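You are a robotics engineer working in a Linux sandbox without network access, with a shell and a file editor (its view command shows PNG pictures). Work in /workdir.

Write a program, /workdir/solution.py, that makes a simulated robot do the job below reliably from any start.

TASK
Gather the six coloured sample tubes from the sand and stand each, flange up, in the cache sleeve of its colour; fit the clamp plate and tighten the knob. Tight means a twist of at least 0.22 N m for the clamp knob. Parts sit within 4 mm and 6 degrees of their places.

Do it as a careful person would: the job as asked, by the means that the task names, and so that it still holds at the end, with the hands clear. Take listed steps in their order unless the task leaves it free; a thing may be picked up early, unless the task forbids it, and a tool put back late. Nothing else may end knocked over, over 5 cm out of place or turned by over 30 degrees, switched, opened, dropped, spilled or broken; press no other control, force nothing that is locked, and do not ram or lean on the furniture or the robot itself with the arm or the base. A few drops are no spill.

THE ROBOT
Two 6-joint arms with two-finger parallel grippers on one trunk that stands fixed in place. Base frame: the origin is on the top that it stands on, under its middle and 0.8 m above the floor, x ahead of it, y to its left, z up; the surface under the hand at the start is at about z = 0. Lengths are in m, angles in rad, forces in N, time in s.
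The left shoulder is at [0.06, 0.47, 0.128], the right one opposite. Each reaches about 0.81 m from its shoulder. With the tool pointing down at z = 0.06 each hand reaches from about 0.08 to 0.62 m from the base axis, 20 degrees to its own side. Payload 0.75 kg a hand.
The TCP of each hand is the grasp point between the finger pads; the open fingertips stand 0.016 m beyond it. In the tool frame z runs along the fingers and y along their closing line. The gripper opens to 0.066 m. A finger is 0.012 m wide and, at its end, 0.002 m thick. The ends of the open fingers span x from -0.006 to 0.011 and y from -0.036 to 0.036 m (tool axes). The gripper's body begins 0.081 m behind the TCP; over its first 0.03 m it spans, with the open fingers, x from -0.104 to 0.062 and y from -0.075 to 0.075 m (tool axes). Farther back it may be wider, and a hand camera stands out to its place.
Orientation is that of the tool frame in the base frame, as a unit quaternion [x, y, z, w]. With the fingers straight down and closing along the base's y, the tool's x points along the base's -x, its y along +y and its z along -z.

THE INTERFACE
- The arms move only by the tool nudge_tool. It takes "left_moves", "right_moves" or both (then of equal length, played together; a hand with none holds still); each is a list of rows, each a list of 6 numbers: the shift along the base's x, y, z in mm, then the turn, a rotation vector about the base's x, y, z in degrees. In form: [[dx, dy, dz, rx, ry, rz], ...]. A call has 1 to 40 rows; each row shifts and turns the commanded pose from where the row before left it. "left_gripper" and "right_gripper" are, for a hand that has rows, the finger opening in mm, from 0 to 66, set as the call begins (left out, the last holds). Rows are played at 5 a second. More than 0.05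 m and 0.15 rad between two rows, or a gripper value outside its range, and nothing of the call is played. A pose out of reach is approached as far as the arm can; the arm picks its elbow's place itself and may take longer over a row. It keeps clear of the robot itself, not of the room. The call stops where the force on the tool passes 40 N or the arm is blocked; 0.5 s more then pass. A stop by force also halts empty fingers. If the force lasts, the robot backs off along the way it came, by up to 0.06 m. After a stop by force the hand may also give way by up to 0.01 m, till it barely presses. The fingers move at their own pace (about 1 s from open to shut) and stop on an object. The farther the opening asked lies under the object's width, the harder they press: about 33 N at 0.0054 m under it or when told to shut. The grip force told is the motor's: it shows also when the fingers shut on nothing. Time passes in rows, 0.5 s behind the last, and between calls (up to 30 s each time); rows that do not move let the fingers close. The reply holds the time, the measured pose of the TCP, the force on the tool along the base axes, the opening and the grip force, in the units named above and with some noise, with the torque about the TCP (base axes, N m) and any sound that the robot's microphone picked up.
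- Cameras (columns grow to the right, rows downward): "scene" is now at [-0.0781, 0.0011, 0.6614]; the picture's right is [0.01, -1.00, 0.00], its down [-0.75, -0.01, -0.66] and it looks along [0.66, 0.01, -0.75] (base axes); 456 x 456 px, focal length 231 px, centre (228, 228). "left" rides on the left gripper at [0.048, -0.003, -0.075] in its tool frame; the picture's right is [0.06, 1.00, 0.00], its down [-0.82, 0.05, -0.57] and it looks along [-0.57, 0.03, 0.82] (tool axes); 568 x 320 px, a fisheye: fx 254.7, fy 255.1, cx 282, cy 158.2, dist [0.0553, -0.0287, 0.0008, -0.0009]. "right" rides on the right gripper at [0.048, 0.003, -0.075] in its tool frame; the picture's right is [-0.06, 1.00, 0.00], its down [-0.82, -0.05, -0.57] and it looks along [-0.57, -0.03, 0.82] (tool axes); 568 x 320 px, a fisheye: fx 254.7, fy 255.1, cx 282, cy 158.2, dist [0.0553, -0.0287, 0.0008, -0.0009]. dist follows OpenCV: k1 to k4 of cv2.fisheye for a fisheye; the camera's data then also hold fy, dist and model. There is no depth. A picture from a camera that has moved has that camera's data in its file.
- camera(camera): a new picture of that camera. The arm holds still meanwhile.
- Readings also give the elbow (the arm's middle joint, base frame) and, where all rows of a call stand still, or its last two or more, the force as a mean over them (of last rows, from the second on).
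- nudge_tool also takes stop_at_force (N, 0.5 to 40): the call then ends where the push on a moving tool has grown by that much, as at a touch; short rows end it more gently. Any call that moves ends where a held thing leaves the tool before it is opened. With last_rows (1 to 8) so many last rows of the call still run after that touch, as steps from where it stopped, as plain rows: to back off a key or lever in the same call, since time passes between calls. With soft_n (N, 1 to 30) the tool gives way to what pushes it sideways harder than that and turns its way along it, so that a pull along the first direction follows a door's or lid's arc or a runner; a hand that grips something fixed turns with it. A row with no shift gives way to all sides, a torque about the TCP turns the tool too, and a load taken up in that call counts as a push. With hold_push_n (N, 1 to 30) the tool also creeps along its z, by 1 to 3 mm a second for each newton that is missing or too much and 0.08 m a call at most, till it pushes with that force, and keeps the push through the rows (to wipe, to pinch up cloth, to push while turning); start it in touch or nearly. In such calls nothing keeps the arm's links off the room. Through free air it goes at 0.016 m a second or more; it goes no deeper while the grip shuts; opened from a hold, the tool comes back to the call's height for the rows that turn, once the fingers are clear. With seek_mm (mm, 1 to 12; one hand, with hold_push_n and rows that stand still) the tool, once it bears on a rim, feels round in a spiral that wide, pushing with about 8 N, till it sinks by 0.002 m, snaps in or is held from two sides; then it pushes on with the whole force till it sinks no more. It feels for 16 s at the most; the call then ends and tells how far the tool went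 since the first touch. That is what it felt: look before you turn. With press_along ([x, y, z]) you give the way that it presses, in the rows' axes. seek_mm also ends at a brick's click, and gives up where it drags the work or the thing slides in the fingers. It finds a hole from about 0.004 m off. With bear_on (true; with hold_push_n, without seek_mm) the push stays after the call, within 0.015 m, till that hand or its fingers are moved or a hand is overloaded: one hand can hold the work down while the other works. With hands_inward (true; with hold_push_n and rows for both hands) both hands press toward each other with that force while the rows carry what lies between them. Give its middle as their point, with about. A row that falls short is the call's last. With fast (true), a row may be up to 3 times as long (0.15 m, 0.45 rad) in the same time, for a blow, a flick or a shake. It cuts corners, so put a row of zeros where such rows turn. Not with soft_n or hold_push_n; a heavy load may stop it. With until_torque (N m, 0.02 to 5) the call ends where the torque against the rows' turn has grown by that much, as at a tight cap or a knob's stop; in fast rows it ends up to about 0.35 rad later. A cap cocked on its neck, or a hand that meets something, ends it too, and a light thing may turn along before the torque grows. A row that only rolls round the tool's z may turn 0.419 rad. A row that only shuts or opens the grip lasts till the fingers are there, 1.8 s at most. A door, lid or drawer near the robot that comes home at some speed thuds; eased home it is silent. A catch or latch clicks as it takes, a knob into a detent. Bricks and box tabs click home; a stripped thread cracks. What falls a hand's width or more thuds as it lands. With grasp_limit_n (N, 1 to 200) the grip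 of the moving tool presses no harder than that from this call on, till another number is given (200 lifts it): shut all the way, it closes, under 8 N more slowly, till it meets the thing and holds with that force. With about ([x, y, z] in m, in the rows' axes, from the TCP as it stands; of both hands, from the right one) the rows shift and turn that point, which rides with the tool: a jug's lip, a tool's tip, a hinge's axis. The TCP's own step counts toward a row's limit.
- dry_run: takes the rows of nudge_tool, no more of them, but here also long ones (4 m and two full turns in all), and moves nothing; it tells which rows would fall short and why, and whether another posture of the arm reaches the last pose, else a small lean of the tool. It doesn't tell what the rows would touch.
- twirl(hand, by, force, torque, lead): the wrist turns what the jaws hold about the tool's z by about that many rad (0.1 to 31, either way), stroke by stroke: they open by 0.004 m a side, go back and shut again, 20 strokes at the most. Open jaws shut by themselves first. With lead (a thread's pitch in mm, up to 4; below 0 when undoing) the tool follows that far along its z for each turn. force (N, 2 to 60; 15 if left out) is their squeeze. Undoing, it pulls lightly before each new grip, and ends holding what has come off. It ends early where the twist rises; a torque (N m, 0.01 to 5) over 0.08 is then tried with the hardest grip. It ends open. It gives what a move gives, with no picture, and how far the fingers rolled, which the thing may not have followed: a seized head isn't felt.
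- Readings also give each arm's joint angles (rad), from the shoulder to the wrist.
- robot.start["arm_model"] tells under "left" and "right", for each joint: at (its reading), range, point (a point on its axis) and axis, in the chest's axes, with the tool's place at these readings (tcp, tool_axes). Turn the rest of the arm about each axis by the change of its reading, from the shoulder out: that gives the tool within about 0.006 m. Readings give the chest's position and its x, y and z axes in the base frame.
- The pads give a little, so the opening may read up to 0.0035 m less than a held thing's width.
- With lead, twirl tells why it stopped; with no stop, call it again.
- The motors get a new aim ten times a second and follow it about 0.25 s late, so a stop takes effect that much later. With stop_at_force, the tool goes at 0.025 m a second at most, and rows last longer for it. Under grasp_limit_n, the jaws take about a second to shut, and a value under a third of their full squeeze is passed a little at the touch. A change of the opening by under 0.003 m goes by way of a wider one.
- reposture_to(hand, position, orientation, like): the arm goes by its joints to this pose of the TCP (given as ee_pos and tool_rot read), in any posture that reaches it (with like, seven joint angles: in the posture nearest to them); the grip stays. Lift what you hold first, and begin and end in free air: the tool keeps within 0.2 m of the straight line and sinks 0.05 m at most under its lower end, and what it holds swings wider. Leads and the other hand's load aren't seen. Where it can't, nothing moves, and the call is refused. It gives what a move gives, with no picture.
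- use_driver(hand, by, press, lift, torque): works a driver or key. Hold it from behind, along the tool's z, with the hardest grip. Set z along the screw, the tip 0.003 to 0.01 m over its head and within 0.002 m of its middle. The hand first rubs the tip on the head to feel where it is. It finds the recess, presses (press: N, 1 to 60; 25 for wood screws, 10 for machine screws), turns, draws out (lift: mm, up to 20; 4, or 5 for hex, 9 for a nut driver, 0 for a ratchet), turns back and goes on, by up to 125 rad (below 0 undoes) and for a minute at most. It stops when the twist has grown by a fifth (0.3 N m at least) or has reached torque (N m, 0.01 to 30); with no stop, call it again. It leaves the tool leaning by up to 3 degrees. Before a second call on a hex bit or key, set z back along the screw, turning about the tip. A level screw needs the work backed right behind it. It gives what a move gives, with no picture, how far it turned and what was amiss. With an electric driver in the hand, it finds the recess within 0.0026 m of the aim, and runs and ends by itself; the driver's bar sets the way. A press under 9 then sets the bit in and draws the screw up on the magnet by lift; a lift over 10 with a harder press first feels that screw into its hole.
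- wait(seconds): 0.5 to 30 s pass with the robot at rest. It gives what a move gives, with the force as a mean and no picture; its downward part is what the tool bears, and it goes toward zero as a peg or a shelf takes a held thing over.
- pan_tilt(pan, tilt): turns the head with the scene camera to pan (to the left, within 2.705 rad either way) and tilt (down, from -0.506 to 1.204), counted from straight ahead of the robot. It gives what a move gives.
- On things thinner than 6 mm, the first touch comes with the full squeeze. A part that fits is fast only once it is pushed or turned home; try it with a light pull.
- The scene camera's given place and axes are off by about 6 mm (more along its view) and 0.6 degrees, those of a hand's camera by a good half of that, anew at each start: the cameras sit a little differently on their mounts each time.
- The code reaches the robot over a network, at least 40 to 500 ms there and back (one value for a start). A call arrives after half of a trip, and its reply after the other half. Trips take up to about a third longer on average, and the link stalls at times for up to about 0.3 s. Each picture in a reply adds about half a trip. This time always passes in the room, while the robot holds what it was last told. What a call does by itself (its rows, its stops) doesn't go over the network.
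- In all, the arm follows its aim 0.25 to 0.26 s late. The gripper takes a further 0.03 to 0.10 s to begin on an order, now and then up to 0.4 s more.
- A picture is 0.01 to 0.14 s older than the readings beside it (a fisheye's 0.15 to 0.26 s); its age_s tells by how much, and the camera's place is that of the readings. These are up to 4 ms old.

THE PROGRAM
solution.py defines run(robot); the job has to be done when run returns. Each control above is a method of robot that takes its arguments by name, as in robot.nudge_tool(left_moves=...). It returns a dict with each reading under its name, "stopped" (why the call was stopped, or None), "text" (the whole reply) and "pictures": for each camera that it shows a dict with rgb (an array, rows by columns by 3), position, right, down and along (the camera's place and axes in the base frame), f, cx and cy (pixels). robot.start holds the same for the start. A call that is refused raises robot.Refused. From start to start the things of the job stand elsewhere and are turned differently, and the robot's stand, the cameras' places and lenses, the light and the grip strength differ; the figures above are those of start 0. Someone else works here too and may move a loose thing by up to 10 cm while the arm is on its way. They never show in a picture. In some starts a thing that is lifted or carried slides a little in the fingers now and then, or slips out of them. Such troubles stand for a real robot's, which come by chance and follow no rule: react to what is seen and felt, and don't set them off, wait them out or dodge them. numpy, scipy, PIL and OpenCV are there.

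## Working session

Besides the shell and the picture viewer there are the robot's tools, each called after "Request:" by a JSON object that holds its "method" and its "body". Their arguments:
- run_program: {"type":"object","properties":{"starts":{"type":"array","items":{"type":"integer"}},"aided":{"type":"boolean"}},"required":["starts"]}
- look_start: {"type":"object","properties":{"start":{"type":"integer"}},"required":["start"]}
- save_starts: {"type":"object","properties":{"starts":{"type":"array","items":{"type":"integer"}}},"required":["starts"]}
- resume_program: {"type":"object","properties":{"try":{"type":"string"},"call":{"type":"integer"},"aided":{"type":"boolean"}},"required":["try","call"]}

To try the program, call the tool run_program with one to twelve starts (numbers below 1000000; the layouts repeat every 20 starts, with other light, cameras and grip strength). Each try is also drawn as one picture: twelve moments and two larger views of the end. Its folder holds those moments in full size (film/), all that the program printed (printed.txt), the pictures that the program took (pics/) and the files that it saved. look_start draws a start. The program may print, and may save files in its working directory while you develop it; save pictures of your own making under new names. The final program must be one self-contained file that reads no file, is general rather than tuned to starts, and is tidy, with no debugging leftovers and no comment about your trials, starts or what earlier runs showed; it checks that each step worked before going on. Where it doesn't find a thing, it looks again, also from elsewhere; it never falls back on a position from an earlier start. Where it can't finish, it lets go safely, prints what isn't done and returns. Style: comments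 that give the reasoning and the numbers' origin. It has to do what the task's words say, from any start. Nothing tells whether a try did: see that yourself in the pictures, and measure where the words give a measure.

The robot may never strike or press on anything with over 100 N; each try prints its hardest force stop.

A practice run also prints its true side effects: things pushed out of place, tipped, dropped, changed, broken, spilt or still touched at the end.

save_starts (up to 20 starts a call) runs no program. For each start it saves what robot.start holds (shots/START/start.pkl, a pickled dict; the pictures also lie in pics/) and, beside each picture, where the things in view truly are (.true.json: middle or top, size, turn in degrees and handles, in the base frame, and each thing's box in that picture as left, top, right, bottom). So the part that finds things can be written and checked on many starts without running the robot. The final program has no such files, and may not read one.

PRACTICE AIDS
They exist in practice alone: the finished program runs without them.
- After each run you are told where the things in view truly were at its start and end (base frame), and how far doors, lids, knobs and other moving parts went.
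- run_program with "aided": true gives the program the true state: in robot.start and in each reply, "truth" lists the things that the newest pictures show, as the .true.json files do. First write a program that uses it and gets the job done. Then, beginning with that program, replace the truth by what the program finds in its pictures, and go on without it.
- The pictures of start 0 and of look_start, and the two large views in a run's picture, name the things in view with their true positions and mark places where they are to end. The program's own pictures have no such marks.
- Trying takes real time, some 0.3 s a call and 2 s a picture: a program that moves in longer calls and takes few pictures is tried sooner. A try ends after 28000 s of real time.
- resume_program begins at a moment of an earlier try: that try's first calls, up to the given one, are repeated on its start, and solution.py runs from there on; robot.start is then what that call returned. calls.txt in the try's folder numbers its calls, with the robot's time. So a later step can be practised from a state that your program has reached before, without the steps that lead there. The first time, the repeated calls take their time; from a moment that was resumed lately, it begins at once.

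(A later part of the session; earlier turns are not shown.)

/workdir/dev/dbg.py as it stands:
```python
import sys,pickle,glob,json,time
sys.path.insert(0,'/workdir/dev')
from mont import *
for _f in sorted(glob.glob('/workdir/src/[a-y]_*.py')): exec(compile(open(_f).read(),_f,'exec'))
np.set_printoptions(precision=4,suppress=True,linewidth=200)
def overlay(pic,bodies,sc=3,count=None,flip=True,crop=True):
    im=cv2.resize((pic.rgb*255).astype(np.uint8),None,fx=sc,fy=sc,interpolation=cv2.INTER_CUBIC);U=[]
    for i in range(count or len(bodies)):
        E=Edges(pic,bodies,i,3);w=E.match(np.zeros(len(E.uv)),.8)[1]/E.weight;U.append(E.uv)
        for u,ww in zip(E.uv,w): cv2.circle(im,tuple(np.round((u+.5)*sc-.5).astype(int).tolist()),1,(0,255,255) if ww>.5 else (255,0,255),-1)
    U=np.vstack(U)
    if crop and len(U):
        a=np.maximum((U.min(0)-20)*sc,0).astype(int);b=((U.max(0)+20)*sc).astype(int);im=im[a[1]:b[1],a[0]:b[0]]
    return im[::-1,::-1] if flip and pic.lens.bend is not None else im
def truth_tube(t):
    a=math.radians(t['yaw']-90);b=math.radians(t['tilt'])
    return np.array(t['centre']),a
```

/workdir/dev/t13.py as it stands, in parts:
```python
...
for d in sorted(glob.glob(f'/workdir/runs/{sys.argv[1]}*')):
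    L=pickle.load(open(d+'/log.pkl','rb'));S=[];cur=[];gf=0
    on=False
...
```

```bash
cd /workdir/dev && sed -i 's/S=\[\];cur=\[\];gf=0/S=[];cur=[];gf=0;w0=0/' t13.py && python t13.py 027 | sed 's/np.float64//g'
```

```text
== /workdir/runs/027_start34 grip 0 width dev in coarse strokes 38.5
   free careful: width dev [(38.9), (38.9), (38.9), (38.9), (38.9), (38.9), (38.9), (38.9), (38.9), (38.9), (38.9), (38.9), (38.9), (38.9), (38.9), (38.9), (38.9), (38.9), (38.9), (38.9), (38.9)] err [(1.5), (2.0), (3.0), (3.0), (3.0), (3.0), (3.0), (3.0), (3.0), (3.0), (3.0), (3.0), (3.0), (3.0), (3.0), (3.0), (3.0), (3.0), (3.0), (3.0), (3.0)]
   M    -7   2  12  -1  14   9   1   3   7  13   4   7  10   6  12  17   4   8   6   4  -6 -12  -1   8  10   9   8  -1  -3 -15   6   7   5   3   3   7   7   5   9   0   6  17   2   0  11   7   0   5   1   4   7   2   7   2  12   6  16  21 -12  16   7  15  -4  -1  12   6  12  -6  -4   2   7   4   7   6  15  11   8  10  15  11  13  14   9  -8  -3  13  -6 -10  -8  -2  -1  -3  -1  14  10 -14   2 -12 -13  16  -9   5  -8 -13  -5  -6  -5   0  -3 -10  13  16  17  11   8  26  20
   w   385 385 385 389 389 389 376 376 376 388 388 388 386 386 386 378 378 378 386 386 386 388 388 388 377 377 376 387 388 388 386 386 386 379 379 379 387 387 387 382 382 382 379 379 378 388 387 387 384 384 384 378 377 377 386 386 386 386 386 386 386 386 385 385 385 385 385 385 385 385 385 385 385 385 385 385 385 377 377 377 377 377 377 377 377 377 377 377 377 377 377 377 377 377 377 377 377 383 383 383 383 383 383 383 383 383 383 383 383 383 383 382 382 385 385 384 379
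   dy       35  30  36  35  30  36  35  30  34  35  30  35  36  29  35  35  30  35  34  30  35  35  30  36  35  31  34  35  30  37  34  31  35  34  30  37  34  30  36  34  31  35  34  30  35  35  30  35  35  30  35  34  30  34  34  30   5   5   5   5   5   5   5   5   5   5   5   5   5   5   5   5   5   5   5   6   6   4   6   5   5   5   5   4   5   5   5   5   5   5   5   5   5   5   5   5   4   5   5   5   5   5   5   5   4   5   5   5   5   4   5   5   4   3   5   3
   M    -7   2  12  -1  14   9   1   3   7  13   4   7  10   6  12  17   4   8   6   4  -6 -12  -1   8  10   9   8  -1  -3 -15   6   7   5   3   3   7   7   5   9   0   6  17   2   0  11   7   0   5   1   4   7   2   7   2  12   6  16  21 -12  16   7  15  -4  -1  12   6  12  -6  -4   2   7   4   7   6  15  11   8  10  15  11  13  14   9  -8  -3  13  -6 -10  -8  -2  -1  -3  -1  14  10 -14   2 -12 -13  16  -9   5  -8 -13  -5  -6  -5   0  -3 -10  13  16  17  11   8  26  20  29  18  31  25  43  17  10   7  51  17  32  -1  24  35  53  41  26  13  38  20
   w   385 385 385 389 389 389 376 376 376 388 388 388 386 386 386 378 378 378 386 386 386 388 388 388 377 377 376 387 388 388 386 386 386 379 379 379 387 387 387 382 382 382 379 379 378 388 387 387 384 384 384 378 377 377 386 386 386 386 386 386 386 386 385 385 385 385 385 385 385 385 385 385 385 385 385 385 385 377 377 377 377 377 377 377 377 377 377 377 377 377 377 377 377 377 377 377 377 383 383 383 383 383 383 383 383 383 383 383 383 383 383 382 382 385 385 384 379 387 379 377 377 377 377 378 382 384 388 388 385 379 378 377 384 389 390 388 382
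   dy       35  30  36  35  30  36  35  30  34  35  30  35  36  29  35  35  30  35  34  30  35  35  30  36  35  31  34  35  30  37  34  31  35  34  30  37  34  30  36  34  31  35  34  30  35  35  30  35  35  30  35  34  30  34  34  30   5   5   5   5   5   5   5   5   5   5   5   5   5   5   5   5   5   5   5   6   6   4   6   5   5   5   5   4   5   5   5   5   5   5   5   5   5   5   5   5   4   5   5   5   5   5   5   5   4   5   5   5   5   4   5   5   4   3   5   3   1   1   3   4   4   4   4   4   0   1   0   0   0   0   3   2   0   1   0   0
== /workdir/runs/027_start35 grip 0 width dev in coarse strokes 38.5
   free careful: width dev [(38.6), (38.6), (38.8), (38.8), (38.8), (38.8), (38.8), (38.8), (38.8), (38.8), (38.9), (38.9), (38.9), (38.9), (38.9), (38.9), (39.0), (39.0), (39.0), (39.0), (39.0)] err [(2.2), (2.4), (2.4), (2.4), (2.4), (2.4), (2.4), (2.4), (2.4), (2.4), (3.1), (3.1), (3.1), (3.1), (3.1), (3.1), (3.1), (3.1), (3.1), (3.1), (3.1)]
   M     8  -1 -12   4   8   5  11   3   8  12   7  10   5  13  -9   6  12  10   9  -6   9  10   7   1  11  -2   9   9  -1  11   9   1   8  11   4  13   5   4   7  10   3  10   5  -6   7   8  11  13   4   8   8  12   1   0   3  -1   7  -3   3  11  16   8   6  16  11  12  11   3  13   9   3 -10  13  -2   5   6   8   7   9   1   9  15  23  18  16  10  14  11   5  14  -9  10  -2 -13  -1  -1  17 -10  17   2  17  32
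   w   385 385 385 386 386 386 381 381 381 388 388 388 382 382 382 388 388 388 381 380 380 387 387 387 378 378 378 387 387 387 381 381 381 389 389 389 379 379 379 386 386 386 377 377 377 389 389 389 378 378 378 390 390 390 377 376 376 387 387 387 380 380 380 380 380 380 380 380 380 380 380 380 380 380 380 380 380 380 380 380 380 388 388 388 388 388 389 389 388 388 388 388 388 388 388 388 388 387 383 379 378 378
   dy       34  34  35  35  35  35  35  34  35  35  35  35  34  35  36  35  35  34  35  33  35  35  35  34  35  35  34  36  35  35  34  35  35  35  34  36  35  35  34  36  35  35  35  35  34  35  35  35  35  35  35  34  35  37  35  35  35  35  34   6   5   5   5   5   5   5   5   5   5   5   5   5   5   5   5   5   5   5   5   5   5   5   5   5   5   5   5   5   4   5   5   5   5   5   4   5   3   1   1   4   4
   M     8  -1 -12   4   8   5  11   3   8  12   7  10   5  13  -9   6  12  10   9  -6   9  10   7   1  11  -2   9   9  -1  11   9   1   8  11   4  13   5   4   7  10   3  10   5  -6   7   8  11  13   4   8   8  12   1   0   3  -1   7  -3   3  11  16   8   6  16  11  12  11   3  13   9   3 -10  13  -2   5   6   8   7   9   1   9  15  23  18  16  10  14  11   5  14  -9  10  -2 -13  -1  -1  17 -10  17   2  17  32  30  18  33  26  20   9  27  27  -4  38  15  14  -6  55   0  33  27  22  -8  36  32
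   w   385 385 385 386 386 386 381 381 381 388 388 388 382 382 382 388 388 388 381 380 380 387 387 387 378 378 378 387 387 387 381 381 381 389 389 389 379 379 379 386 386 386 377 377 377 389 389 389 378 378 378 390 390 390 377 376 376 387 387 387 380 380 380 380 380 380 380 380 380 380 380 380 380 380 380 380 380 380 380 380 380 388 388 388 388 388 389 389 388 388 388 388 388 388 388 388 388 387 383 379 378 378 389 385 377 376 377 379 381 383 384 377 374 374 364 360 356 356 349 352 349 349 351
   dy       34  34  35  35  35  35  35  34  35  35  35  35  34  35  36  35  35  34  35  33  35  35  35  34  35  35  34  36  35  35  34  35  35  35  34  36  35  35  34  36  35  35  35  35  34  35  35  35  35  35  35  34  35  37  35  35  35  35  34   6   5   5   5   5   5   5   5   5   5   5   5   5   5   5   5   5   5   5   5   5   5   5   5   5   5   5   5   5   4   5   5   5   5   5   4   5   3   1   1   4   4   0   0   0   4   3   4   2   1   0   0   1   0   0   0   1   0   0   0   1  -1   0
   M     8  -1 -12   4   8   5  11   3   8  12   7  10   5  13  -9   6  12  10   9  -6   9  10   7   1  11  -2   9   9  -1  11   9   1   8  11   4  13   5   4   7  10   3  10   5  -6   7   8  11  13   4   8   8  12   1   0   3  -1   7  -3   3  11  16   8   6  16  11  12  11   3  13   9   3 -10  13  -2   5   6   8   7   9   1   9  15  23  18  16  10  14  11   5  14  -9  10  -2 -13  -1  -1  17 -10  17   2  17  32  30  18  33  26  20   9  27  27  -4  38  15  14  -6  55   0  33  27  22  -8  36  32  32  48  41  39  24  -5  24  29  22   0 -28  21 -18  30  48  32  38  24  11  30  52
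   w   385 385 385 386 386 386 381 381 381 388 388 388 382 382 382 388 388 388 381 380 380 387 387 387 378 378 378 387 387 387 381 381 381 389 389 389 379 379 379 386 386 386 377 377 377 389 389 389 378 378 378 390 390 390 377 376 376 387 387 387 380 380 380 380 380 380 380 380 380 380 380 380 380 380 380 380 380 380 380 380 380 388 388 388 388 388 389 389 388 388 388 388 388 388 388 388 388 387 383 379 378 378 389 385 377 376 377 379 381 383 384 377 374 374 364 360 356 356 349 352 349 349 351 379 381 387 388 387 385 378 381 386 386 386 384 381 378 384 388 389 385 382 378 381
   dy       34  34  35  35  35  35  35  34  35  35  35  35  34  35  36  35  35  34  35  33  35  35  35  34  35  35  34  36  35  35  34  35  35  35  34  36  35  35  34  36  35  35  35  35  34  35  35  35  35  35  35  34  35  37  35  35  35  35  34   6   5   5   5   5   5   5   5   5   5   5   5   5   5   5   5   5   5   5   5   5   5   5   5   5   5   5   5   5   4   5   5   5   5   5   4   5   3   1   1   4   4   0   0   0   4   3   4   2   1   0   0   1   0   0   0   1   0   0   0   1  -1   0   1   0   0   1   0   0   0   1   0   0   0   1   0   0   0   1   0   0   0   0   1
== /workdir/runs/027_start40 grip 0 width dev in coarse strokes 38.9
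   free careful: width dev [(38.9), (38.9), (38.9), (38.9), (38.9), (39.0), (39.0), (39.0), (39.0), (39.1), (39.1), (39.1), (39.1), (39.1), (39.1), (39.1), (39.1), (39.1), (39.1), (39.1), (39.1), (39.1), (39.1), (39.1), (39.1), (39.1), (39.1), (39.1)] err [(1.1), (1.2), (1.2), (1.2), (1.2), (1.2), (1.2), (1.2), (1.2), (1.6), (1.8), (1.8), (1.8), (1.8), (1.8), (2.1), (2.1), (2.1), (2.1), (2.1), (2.1), (2.1), (2.1), (2.1), (2.1), (2.1), (2.1), (2.1)]
   M    -3  12  19   9   6  10  -7  -3  16  -3  -4   0   9  10  12   6   9  10  -3   4   4  -9  -3   1   2   9   9  14  10  12   2   2   7   7  -1   7  -4   1  -5 -11   9  10   0  13   6  10  10   9   5  15  16   7   8 -11 -12   4   0   5   5   2   9   6   9  10   8   6  10   6   9   1   8   8  -7   9   5  10   4   3  -5  12  18  10   0  10  -7  -7   3 -11   4   4   4  -2  16   8   5  10   7 -14  -1  -9   9   3   1   3   6  -2  -3  12  19  21   1  13   7   3  14 -14  -4   7   8  -8   8   0  20
   w   389 389 389 378 378 378 388 388 388 375 374 374 387 387 387 376 376 376 390 390 390 379 379 379 387 387 387 377 377 377 391 391 391 375 375 375 387 387 387 376 376 376 388 388 388 376 375 375 389 389 389 379 379 379 386 386 386 379 379 379 387 387 387 377 377 377 388 388 388 379 379 379 388 388 388 377 377 377 389 389 389 389 389 389 389 389 389 389 389 389 389 389 389 377 377 377 377 377 377 377 377 377 377 377 377 377 377 377 390 390 390 390 390 390 390 390 390 390 390 390 390 390 390
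   dy       34   5  35  34   5  35  35   5  35  34   5  35  35   5  35  35   4  36  35   5  35  35   4  36  35   5  35  34   5  36  35   5  35  34   5  35  35   5  35  35   5  35  34   5  36  34   6  35  34   5  35  35   5  35  35   5  35  35   5  36  34   5  36  35   5  35  35   4  35  35   5  36  35   5  35  34   5   6   5   5   4   6   5   5   5   4   6   4   6   5   4   5   5   6   4   5   6   4   5   5   5   5   5   5   5   5   5   6   5   5   5   5   5   5   5   5   5   4   6   4   5   5
   M    -3  12  19   9   6  10  -7  -3  16  -3  -4   0   9  10  12   6   9  10  -3   4   4  -9  -3   1   2   9   9  14  10  12   2   2   7   7  -1   7  -4   1  -5 -11   9  10   0  13   6  10  10   9   5  15  16   7   8 -11 -12   4   0   5   5   2   9   6   9  10   8   6  10   6   9   1   8   8  -7   9   5  10   4   3  -5  12  18  10   0  10  -7  -7   3 -11   4   4   4  -2  16   8   5  10   7 -14  -1  -9   9   3   1   3   6  -2  -3  12  19  21   1  13   7   3  14 -14  -4   7   8  -8   8   0  20  26  26  32  25  33  17  13  27  -6  11  17   7  21  37  41
   w   389 389 389 378 378 378 388 388 388 375 374 374 387 387 387 376 376 376 390 390 390 379 379 379 387 387 387 377 377 377 391 391 391 375 375 375 387 387 387 376 376 376 388 388 388 376 375 375 389 389 389 379 379 379 386 386 386 379 379 379 387 387 387 377 377 377 388 388 388 379 379 379 388 388 388 377 377 377 389 389 389 389 389 389 389 389 389 389 389 389 389 389 389 377 377 377 377 377 377 377 377 377 377 377 377 377 377 377 390 390 390 390 390 390 390 390 390 390 390 390 390 390 390 377 377 377 377 378 381 381 379 389 390 389 382 377 378 381
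   dy       34   5  35  34   5  35  35   5  35  34   5  35  35   5  35  35   4  36  35   5  35  35   4  36  35   5  35  34   5  36  35   5  35  34   5  35  35   5  35  35   5  35  34   5  36  34   6  35  34   5  35  35   5  35  35   5  35  35   5  36  34   5  36  35   5  35  35   4  35  35   5  36  35   5  35  34   5   6   5   5   4   6   5   5   5   4   6   4   6   5   4   5   5   6   4   5   6   4   5   5   5   5   5   5   5   5   5   6   5   5   5   5   5   5   5   5   5   4   6   4   5   5   5   5   4   5   5   4   3   4   0   1   0   0   0   1   2
   M    -3  12  19   9   6  10  -7  -3  16  -3  -4   0   9  10  12   6   9  10  -3   4   4  -9  -3   1   2   9   9  14  10  12   2   2   7   7  -1   7  -4   1  -5 -11   9  10   0  13   6  10  10   9   5  15  16   7   8 -11 -12   4   0   5   5   2   9   6   9  10   8   6  10   6   9   1   8   8  -7   9   5  10   4   3  -5  12  18  10   0  10  -7  -7   3 -11   4   4   4  -2  16   8   5  10   7 -14  -1  -9   9   3   1   3   6  -2  -3  12  19  21   1  13   7   3  14 -14  -4   7   8  -8   8   0  20  26  26  32  25  33  17  13  27  -6  11  17   7  21  37  41  30  32  31  34  20   8  12  27  21  23  22  19   9  29  31
   w   389 389 389 378 378 378 388 388 388 375 374 374 387 387 387 376 376 376 390 390 390 379 379 379 387 387 387 377 377 377 391 391 391 375 375 375 387 387 387 376 376 376 388 388 388 376 375 375 389 389 389 379 379 379 386 386 386 379 379 379 387 387 387 377 377 377 388 388 388 379 379 379 388 388 388 377 377 377 389 389 389 389 389 389 389 389 389 389 389 389 389 389 389 377 377 377 377 377 377 377 377 377 377 377 377 377 377 377 390 390 390 390 390 390 390 390 390 390 390 390 390 390 390 377 377 377 377 378 381 381 379 389 390 389 382 377 378 381 380 378 378 385 380 373 375 375 360 356 356 356 353 351 351
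   dy       34   5  35  34   5  35  35   5  35  34   5  35  35   5  35  35   4  36  35   5  35  35   4  36  35   5  35  34   5  36  35   5  35  34   5  35  35   5  35  35   5  35  34   5  36  34   6  35  34   5  35  35   5  35  35   5  35  35   5  36  34   5  36  35   5  35  35   4  35  35   5  36  35   5  35  34   5   6   5   5   4   6   5   5   5   4   6   4   6   5   4   5   5   6   4   5   6   4   5   5   5   5   5   5   5   5   5   6   5   5   5   5   5   5   5   5   5   4   6   4   5   5   5   5   4   5   5   4   3   4   0   1   0   0   0   1   2   0   0   0   1   0   0   0   0   1   0   0   0   0   0   0
== /workdir/runs/027_start41 grip 0 width dev in coarse strokes 38.4
   free careful: width dev [(39.3), (39.3), (39.3), (39.3), (39.3), (39.3), (39.3), (39.3), (39.3), (39.3), (39.3), (39.3), (39.3), (39.3), (39.3), (39.3)] err [(2.5), (2.5), (2.5), (2.5), (2.5), (2.5), (2.5), (2.5), (2.5), (2.5), (2.5), (2.5), (2.5), (2.5), (2.5), (2.5)]
   M    10  13   6  10  11  14   9  14  14   2  11  15  16 -15  14  10  23  15   8   0  -6  10   7  -4   6  -3  15   7   4  11  13 -17   1  12  -9  -5  17 -13  10  12  12  13  -4   0  10  12  18 -12   2  11   8   0   5   8   4  -7   5   8  19 -15   2   9  10 -10   7  -2   8  16  14  17  18  18  13  17 -18   8  -9   4 -11  11  10  -3   6  10   2  10   8   5   8  -5   9
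   w   384 384 384 384 387 387 387 393 386 386 386 386 384 383 383 383 377 377 377 377 377 377 388 388 388 388 390 390 391 391 389 388 388 388 385 384 384 384 378 378 378 378 385 383 383 383 388 388 388 388 388 388 388 388 385 385 385 385 379 379 379 379 382 382 380 380 385 385 385 385 385 385 385 385 385 385 385 384 384 384 384 384 384 384 384 384 384 384 384 384 384
   dy       36  34  20  35  36  35  20  35  35  36  20  35  35  36  20  34   6   5  35  35  10  35  35  35  20  35  36  35  20  35  35  35  20  37  36  35  20  34  36  35  20  35  35  35  19  35  35  35  20  35  36  35  20  36  36  36  20  36  36  35  20  34  35  35  20   4   5   5   5   5   5   5   5   5   4   6   4   6   5   4   6   4   5   5   5   5   5   5   4   5
   M    10  13   6  10  11  14   9  14  14   2  11  15  16 -15  14  10  23  15   8   0  -6  10   7  -4   6  -3  15   7   4  11  13 -17   1  12  -9  -5  17 -13  10  12  12  13  -4   0  10  12  18 -12   2  11   8   0   5   8   4  -7   5   8  19 -15   2   9  10 -10   7  -2   8  16  14  17  18  18  13  17 -18   8  -9   4 -11  11  10  -3   6  10   2  10   8   5   8  -5   9  19  21  23  16  17  24  -9  22  24 -10 -17 -10   0   6 -10  10  33  40  41  29  32  28  22  41  34
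   w   384 384 384 384 387 387 387 393 386 386 386 386 384 383 383 383 377 377 377 377 377 377 388 388 388 388 390 390 391 391 389 388 388 388 385 384 384 384 378 378 378 378 385 383 383 383 388 388 388 388 388 388 388 388 385 385 385 385 379 379 379 379 382 382 380 380 385 385 385 385 385 385 385 385 385 385 385 384 384 384 384 384 384 384 384 384 384 384 384 384 384 390 390 390 390 390 390 390 390 390 390 387 385 385 379 379 379 381 381 385 388 388 383 380 380 381
   dy       36  34  20  35  36  35  20  35  35  36  20  35  35  36  20  34   6   5  35  35  10  35  35  35  20  35  36  35  20  35  35  35  20  37  36  35  20  34  36  35  20  35  35  35  19  35  35  35  20  35  36  35  20  36  36  36  20  36  36  35  20  34  35  35  20   4   5   5   5   5   5   5   5   5   4   6   4   6   5   4   6   4   5   5   5   5   5   5   4   5   5   5   5   5   5   5   5   5   5   5   4   2   0   2   4   5   4   3   1   1   0   0   0   1   1
== /workdir/runs/027_start42 grip 0 width dev in coarse strokes 38.5
   free careful: width dev [(38.5), (38.5), (38.6), (38.6), (38.8), (38.8), (39.0), (39.0), (39.0), (39.0), (39.0), (39.0), (39.0), (39.0), (39.0), (39.0), (39.0), (39.0), (39.0), (39.0)] err [(1.6), (1.7), (2.6), (2.6), (2.6), (2.6), (2.6), (2.6), (2.6), (2.6), (2.6), (2.6), (2.6), (2.6), (2.6), (2.6), (2.6), (2.6), (2.6), (2.6)]
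   M     9   4  10  15  -2   9   5   4 -17 -11   2   8  15 -18   7   8  -1 -18  14   5  12   8   2   5   6  17   7   6  -4   8   7   2   5  15  12  10  11   2  14   9  -2   6   4  13  11  13   7  14  -1   3  11   5   5   7  12  -3   2  13  19  15  11   6  16   5  15   6  -2   6  -4   4  10   7 -19   9   9  13   9   6  -1  15  10   5  -1   7  20   8  18 -11  14 -14   1  -4   5  18  17  20  34  36  29
   w   385 385 385 385 385 385 382 382 382 385 386 386 382 378 378 388 388 388 378 378 378 390 389 389 377 377 377 388 387 387 377 377 377 387 387 387 377 377 377 385 385 385 376 376 376 387 387 387 376 376 376 388 388 388 378 378 378 388 388 388 388 388 388 388 388 388 388 388 388 388 388 388 388 388 388 388 388 388 379 379 379 379 379 379 379 377 377 377 377 377 377 377 376 376 376 376 376 376 379
   dy       35  35  35  35  34  38  35  36  35  34  35  36  36  34  36  34  35  36  35  35  35  35  34  36  35  35  36  34  35  37  35  35  36  35  35  35  35  35  35  35  35  35  35  35  35  35  34  35  36  34  37  36  34  35  35  35   6   5   5   5   5   5   5   5   5   5   5   5   6   4   5   6   5   4   5   5   6   4   5   5   5   5   5   5   5   5   5   5   5   5   5   4   5   4   5   4   4   3
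   M     9   4  10  15  -2   9   5   4 -17 -11   2   8  15 -18   7   8  -1 -18  14   5  12   8   2   5   6  17   7   6  -4   8   7   2   5  15  12  10  11   2  14   9  -2   6   4  13  11  13   7  14  -1   3  11   5   5   7  12  -3   2  13  19  15  11   6  16   5  15   6  -2   6  -4   4  10   7 -19   9   9  13   9   6  -1  15  10   5  -1   7  20   8  18 -11  14 -14   1  -4   5  18  17  20  34  36  29   9  38  29  39  43  15  28
   w   385 385 385 385 385 385 382 382 382 385 386 386 382 378 378 388 388 388 378 378 378 390 389 389 377 377 377 388 387 387 377 377 377 387 387 387 377 377 377 385 385 385 376 376 376 387 387 387 376 376 376 388 388 388 378 378 378 388 388 388 388 388 388 388 388 388 388 388 388 388 388 388 388 388 388 388 388 388 379 379 379 379 379 379 379 377 377 377 377 377 377 377 376 376 376 376 376 376 379 382 377 377 381 384 380 370
   dy       35  35  35  35  34  38  35  36  35  34  35  36  36  34  36  34  35  36  35  35  35  35  34  36  35  35  36  34  35  37  35  35  36  35  35  35  35  35  35  35  35  35  35  35  35  35  34  35  36  34  37  36  34  35  35  35   6   5   5   5   5   5   5   5   5   5   5   5   6   4   5   6   5   4   5   5   6   4   5   5   5   5   5   5   5   5   5   5   5   5   5   4   5   4   5   4   4   3   1   0   0   1   0   0   0
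== /workdir/runs/027_start43 grip 0 width dev in coarse strokes 38.4
   free careful: width dev [(38.7), (38.9), (38.9), (38.9), (38.9), (38.9), (38.9), (38.9), (38.9), (38.9), (38.9), (38.9), (38.9), (38.9), (38.9), (38.9), (38.9), (38.9), (38.9), (38.9), (39.0), (39.0), (39.0), (39.0), (39.0), (39.0)] err [(2.3), (2.3), (2.3), (2.3), (2.3), (2.3), (2.3), (2.3), (2.3), (2.3), (2.3), (2.8), (2.8), (2.8), (2.8), (2.8), (2.8), (2.8), (2.8), (2.8), (2.8), (2.8), (2.8), (2.8), (2.8), (2.8)]
   M     0   3   7   0   1  11  -2  10  10   8  10   5   7   7   6   6  12   7   8  -2  13  -7  25   0  16   8  10  -7   7   0   1  14  13   5   9  10   0  -1   3   2   6  14  -6 -12  10  14  -7  10  13  -1  12  12  -5  16   8  13  11  -5   4  10   7 -13  12  13  -1  14  14 -13  -2   9  -4  12  -5   5   6   3  16  11   2   7   4  -8  -8  -7  -3  -1  -5   0  11   1   8   9  18  12  18  14  -2  -9  -2   0   4   2   5  -1   6  19   9  19
   w   384 384 384 387 387 387 389 389 389 381 381 381 385 385 385 387 387 387 383 383 383 383 386 386 386 389 389 389 380 380 380 384 387 379 387 387 387 383 383 383 381 383 383 387 387 387 380 380 380 381 381 381 388 388 388 386 386 386 379 379 379 387 387 387 390 390 390 382 382 382 389 389 389 389 389 389 377 377 377 377 377 377 377 377 377 377 377 377 377 377 377 377 387 387 387 387 387 387 387 387 387 387 387 387 387 387 387 387
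   dy       35  10  35  35  10  35  35  10  35  35   9  36  35  10  35  35  10  35  34  10  35  35   5   5  35  35  10  35  35   9  38  35  10  36  35  11  34  35  10  34  36  10  36  35  10  35  35  10  35  35  11  39  35   9  35  35  10  35  34  11  36  35  10  35  35  10  34  35  10  35  35  10  36  35  10   4   5   5   5   5   5   5   5   4   5   5   5   5   5   5   5   5   5   5   5   5   5   5   5   5   5   5   5   5   5   5   5
   M     0   3   7   0   1  11  -2  10  10   8  10   5   7   7   6   6  12   7   8  -2  13  -7  25   0  16   8  10  -7   7   0   1  14  13   5   9  10   0  -1   3   2   6  14  -6 -12  10  14  -7  10  13  -1  12  12  -5  16   8  13  11  -5   4  10   7 -13  12  13  -1  14  14 -13  -2   9  -4  12  -5   5   6   3  16  11   2   7   4  -8  -8  -7  -3  -1  -5   0  11   1   8   9  18  12  18  14  -2  -9  -2   0   4   2   5  -1   6  19   9  19  19 -27  21  17  17  -5   4  15  21   5  41  52  26  -1 -14  19
   w   384 384 384 387 387 387 389 389 389 381 381 381 385 385 385 387 387 387 383 383 383 383 386 386 386 389 389 389 380 380 380 384 387 379 387 387 387 383 383 383 381 383 383 387 387 387 380 380 380 381 381 381 388 388 388 386 386 386 379 379 379 387 387 387 390 390 390 382 382 382 389 389 389 389 389 389 377 377 377 377 377 377 377 377 377 377 377 377 377 377 377 377 387 387 387 387 387 387 387 387 387 387 387 387 387 387 387 387 387 387 389 379 378 378 380 378 378 376 384 387 389 388 381 380
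   dy       35  10  35  35  10  35  35  10  35  35   9  36  35  10  35  35  10  35  34  10  35  35   5   5  35  35  10  35  35   9  38  35  10  36  35  11  34  35  10  34  36  10  36  35  10  35  35  10  35  35  11  39  35   9  35  35  10  35  34  11  36  35  10  35  35  10  34  35  10  35  35  10  36  35  10   4   5   5   5   5   5   5   5   4   5   5   5   5   5   5   5   5   5   5   5   5   5   5   5   5   5   5   5   5   5   5   5   4   5   3   1   3   4   4   3   4   5   3   0   0   0   0   1
   M     0   3   7   0   1  11  -2  10  10   8  10   5   7   7   6   6  12   7   8  -2  13  -7  25   0  16   8  10  -7   7   0   1  14  13   5   9  10   0  -1   3   2   6  14  -6 -12  10  14  -7  10  13  -1  12  12  -5  16   8  13  11  -5   4  10   7 -13  12  13  -1  14  14 -13  -2   9  -4  12  -5   5   6   3  16  11   2   7   4  -8  -8  -7  -3  -1  -5   0  11   1   8   9  18  12  18  14  -2  -9  -2   0   4   2   5  -1   6  19   9  19  19 -27  21  17  17  -5   4  15  21   5  41  52  26  -1 -14  19  28  21  18 -16  23  55  40  23  21  -9  35  33   9   3  37  25
   w   384 384 384 387 387 387 389 389 389 381 381 381 385 385 385 387 387 387 383 383 383 383 386 386 386 389 389 389 380 380 380 384 387 379 387 387 387 383 383 383 381 383 383 387 387 387 380 380 380 381 381 381 388 388 388 386 386 386 379 379 379 387 387 387 390 390 390 382 382 382 389 389 389 389 389 389 377 377 377 377 377 377 377 377 377 377 377 377 377 377 377 377 387 387 387 387 387 387 387 387 387 387 387 387 387 387 387 387 387 387 389 379 378 378 380 378 378 376 384 387 389 388 381 380 389 389 386 377 379 384 385 385 378 376 376 369 360 358 359 358
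   dy       35  10  35  35  10  35  35  10  35  35   9  36  35  10  35  35  10  35  34  10  35  35   5   5  35  35  10  35  35   9  38  35  10  36  35  11  34  35  10  34  36  10  36  35  10  35  35  10  35  35  11  39  35   9  35  35  10  35  34  11  36  35  10  35  35  10  34  35  10  35  35  10  36  35  10   4   5   5   5   5   5   5   5   4   5   5   5   5   5   5   5   5   5   5   5   5   5   5   5   5   5   5   5   5   5   5   5   4   5   3   1   3   4   4   3   4   5   3   0   0   0   0   1   0   0   0   0   1   2   0   1   0   0   0   0   1   0   0   1Traceback (most recent call last):
  File "/workdir/dev/t13.py", line 19, in <module>
    print('==',d,'grip',gf,'width dev in coarse strokes',max(np.abs(s[:,1]).max() for s in S if len(s)<6 and s is not S[-1]).round(1))
                                                         ~~~^^^^^^^^^^^^^^^^^^^^^^^^^^^^^^^^^^^^^^^^^^^^^^^^^^^^^^^^^^^^^^^^
ValueError: max() iterable argument is empty
```

```bash
cd /workdir && wc -l src/*.py && cat src/j_clamp.py
```

```text
   222 src/a_geometry.py
   165 src/b_things.py
   406 src/c_vision.py
   152 src/d_arm.py
   168 src/e_cell.py
   253 src/f_sight.py
   179 src/g_hands.py
   187 src/h_plan.py
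    71 src/i_tubes.py
   182 src/j_clamp.py
   119 src/k_job.py
  2104 total


# ---------------------------------------------------------------- the plate and the knob

# The light cache would slide round on the sand at about the twist asked for, so the other hand holds it down: its
# shut fingertips bear on a free spot of the foot. They aim lower by PRESS, which the soft joints turn into some 14 N.
BRACE, PRESS = np.array([0, 0.115, FLOOR]), 20 * MM
TIGHT, AMPLE = 0.22, 0.35  # N m: the task's twist, and one that no noise could feign


def strains(twists):
    """Means over five readings of the twist, less that of the free knob. Friction puts 0.1 N m of noise on each."""
    return np.convolve(np.subtract(twists, np.median(twists)), np.ones(5) / 5, "valid")


def is_tight(twists):
    """Whether ten steps in a row bore the twist asked for. Each step adds about 0.04 N m till the jaws slip."""
    strain = strains(twists)
    return min(strain[-1], strain[-6]) > TIGHT or strain[-1] > AMPLE


class Clamp(Tubes):
    def __init__(self, robot):
        super().__init__(robot)
        self.twist = None  # what the knob was tightened with, once that is over

    def sight_post(self, arm):
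        """With the plate on: measure the post and the knob, held over the stud or sitting on it, in one picture."""
        picture, held = self.picture(arm), arm.load == "knob"
        camera, plate = picture.camera, self.things["plate"]
        knob = arm.tool @ arm.grip if held else self.things["knob"]

        def place(x):
            post = shift(*x[:3])
            return camera @ pose(turn(x[3:6])), [(KNOB, (knob if held else post @ knob) @ small(x[6:])),
                                                 (PLATE, post @ plate), (CACHE, post @ self.cache)]

        aside = 4 * MM if held else 0.5 * MM
        spread = np.r_[4 * MM, 4 * MM, 1 * MM, [0.3 * DEG] * 3, aside, aside, 4 * MM, 2 * DEG, 2 * DEG, 1e-5]
        fit = Fit(picture, place, spread, 3, (14, 8, 4, 3))
        if min(fit.share[:2]) < FAIR:
            return False
        self.move_cache(shift(*fit.x[:2]) @ self.cache)
        knob = shift(z=-fit.x[2]) @ fit.bodies[0][1]
        if held:
            arm.grip = in_jaws(inverse(arm.tool) @ knob)
        else:
            self.things["knob"] = self.seat("knob", (inverse(self.cache) @ knob)[2, 3])
        return True

    def fit(self, arm):
        """Lower the hole of the plate or knob in the jaws onto the stud, whose round tip finds it from 1 mm off.

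        Sliding about on the tip would drag the light cache along, so after a miss the hand lifts and
        dips again, at spots that fill a growing circle evenly, as a sunflower's seeds do.
        """
        name, yaw = arm.load, self.best_yaw(arm)
        rest = PLACES[name][2] + THREAD * (name == "knob")

        def tool(z, aside=(0, 0, 0)):
            return shift(*aside) @ self.seat(name, z, yaw) @ inverse(arm.grip)

        self.travel(arm, solve(arm.hand, tool(HOVER[name]), 0.1))
        self.watch(arm, arm)
        for k in range(30):
            aside = 0.8 * MM * math.sqrt(max(k - 2, 0)) * heading(k * 137.5 * DEG)
            arm.glide(tool(STUD_TOP + 5 * MM, aside), 0.3)
            self.check_load(arm)
            if name == "knob":
                self.sight_post(arm)
            hole = apply(arm.grip, [(0, 0, 0), (0.01, 0, 0), (0, 0.01, 0)])
            arm.settle(tool(STUD_TOP + 5 * MM, aside), 0.8 * MM, hole, 3)
            arm.glide(tool(STUD_TOP - 10 * MM, aside), 0.15, free=False)
            # The hand also sinks where the thing gives way in the jaws, so that is measured anew.
            self.watch(arm, arm)
            if self.in_line(arm)[1] < STUD_TOP - 4 * MM:
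                arm.glide(tool(rest - 2 * MM), 0.2, free=False)
                self.watch(arm, arm)
                if self.in_line(arm)[1] < rest + 5 * MM:
                    return self.leave(arm, self.seat(name, rest), arm)
        raise Trouble(f"the {name} does not go onto the stud")

    def brace_pose(self, arm, balls):
        """The roomiest and steepest tool pose with the shut fingertips on the foot, or None."""
        poses = [self.cache @ aimed(azimuth, pitch * DEG, BRACE) @ spin(roll) @ shift(z=-16 * MM)
                 for azimuth, pitch, roll in itertools.product(YAWS[::2], (60, 70, 80), YAWS[::9])]
        merits = [self.merit(arm, [shift(z=z) @ T for z in (0.02, 0.06)], 0, balls) * -T[2, 2] for T in poses]
        return poses[np.argmax(merits)] if max(merits) > 0.5 else None

    def sweep(self):
        """The widest stroke round the knob that leaves the other hand room to hold the cache, else the widest of all.

        Returns the arm, its hold, the stroke's azimuths, clockwise and 5 degrees apart, and the other hand's pose.
        """
        options, balls = [], self.obstacles()
        for arm, (_, hold) in itertools.product(self.arms, ROUND_HOLDS):
            runs = itertools.groupby(np.arange(180, -180, -5) * DEG,
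                                     lambda yaw: self.place_merit(arm, "knob", yaw, hold, balls) > 0.7)
            options += [(arm, hold, list(yaws)) for in_reach, yaws in runs if in_reach]
        if not options:
            raise Trouble("no hand can turn the knob")
        options.sort(key=lambda o: -len(o[2]))
        for arm, hold, yaws in (o for o in options if len(o[2]) > 12):
            swept = [arm_balls(arm.hand, solve(arm.hand, self.seat("knob", None, yaw) @ hold), OPEN) + (0, 0, 0, 0.015)
                     for yaw in yaws[::4] + yaws[-1:]]
            brace = self.brace_pose(self.other(arm), np.vstack([balls, *swept]))
            if brace is not None:
                return arm, hold, yaws, brace
        return *options[0], None

    @contextlib.contextmanager
    def bracing(self, arm, T):
        """Hold the cache down meanwhile with this arm at the pose T, if there is one."""
        if T is None:
            yield
            return
        self.travel(arm, solve(arm.hand, shift(z=0.06) @ T, 0.1), 0)
        try:
            arm.glide(shift(z=0.01) @ T, 0.3)
            arm.settle(shift(z=0.01) @ T, 2 * MM, tries=2)
            arm.bearing = True
            arm.glide(shift(z=-PRESS) @ T, 0.12, free=False)
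            if abs(arm.tool[2, 3] - T[2, 3]) > 9 * MM:
                raise Trouble("the fingertips did not come to rest on the cache's foot")
            yield
        finally:
            arm.glide(shift(z=0.06) @ T, 0.3, free=False)
            arm.aim, arm.bearing = None, False  # a stop of the other arm may have changed its aim

    def about_knob(self, yaw):
        return self.things["knob"] @ spin(yaw)

    def knob_gap(self, arm):
        """Look at the knob on the stud: how far it still is over the plate."""
        if not (self.sight_post(arm) or self.sight_post(arm)):
            self.lose("knob", self.things["knob"])
            raise Trouble("the knob is not seen on the stud")
        return (inverse(self.seat("knob")) @ self.things["knob"])[2, 3]

    def stroke(self, arm, hold, yaws, twists, close):
        """Turn the knob through yaws, or till it is tight, and come back open; the readings are added to twists.

        While it is not close to its seat and turns freely, seven steps are made at once.
        """
        arm.settle(self.about_knob(yaws[0]) @ hold, 2 * MM, tries=2)
        arm.jaws(0)
        if not self.holds(arm, "knob"):
            raise Trouble("the jaws missed the knob")
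        out, back = ([solve(arm.hand, self.about_knob(yaw) @ h, 0.15) for yaw in yaws]
                     for h in (inverse(self.about_knob(yaws[0])) @ arm.tool, hold))
        k, stopped = 0, None
        while k < len(yaws) - 1 and not (stopped or is_tight(twists)):
            wary = close or max(twists[-2:]) - np.median(twists) > TIGHT
            steps = out[k + 1:][:1 if wary else 7]
            stopped = arm.follow(steps, 0.25 if wary else 0.7, free=False)
            k += len(steps)
            twists.append(arm.reading("torque")[2])
        arm.jaws(WIDTHS["knob"] + 18 * MM)
        arm.sync()
        arm.follow(back[k::-1])

    def tighten(self):
        """Screw the knob down stroke by stroke: 7 mm at 1.25 mm a turn take 16 to 30 of them."""
        arm, hold, yaws, brace = self.sweep()
        twists, before = [0.0] * 24, self.cache[:3, 3]  # the zeros stand for a free knob, should it be down already
        with self.bracing(self.other(arm), brace):
            self.travel(arm, solve(arm.hand, shift(z=0.035) @ self.about_knob(yaws[0]) @ hold, 0.1), OPEN)
            try:
                arm.glide(self.about_knob(yaws[0]) @ hold, 0.3)
                for _ in range(60):
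                    over = self.knob_gap(arm)
                    # If the cache goes along all the same, more strokes would only drag it out of its place.
                    if is_tight(twists) or np.linalg.norm(self.cache[:3, 3] - before) > 20 * MM:
                        break
                    # The picture tells the height to about 0.5 mm, and a stroke takes it down by 0.3 to 0.45 mm.
                    self.stroke(arm, hold, yaws, twists, over < 0.9 * MM)
            finally:
                arm.jaws(OPEN)
                arm.glide(shift(z=0.035) @ arm.tool, 0.3, free=False)
        if over > 1.5 * MM or strains(twists).max() < TIGHT / 2:
            raise Trouble("the knob does not get down onto the plate")
        self.twist = strains(twists).max()
```

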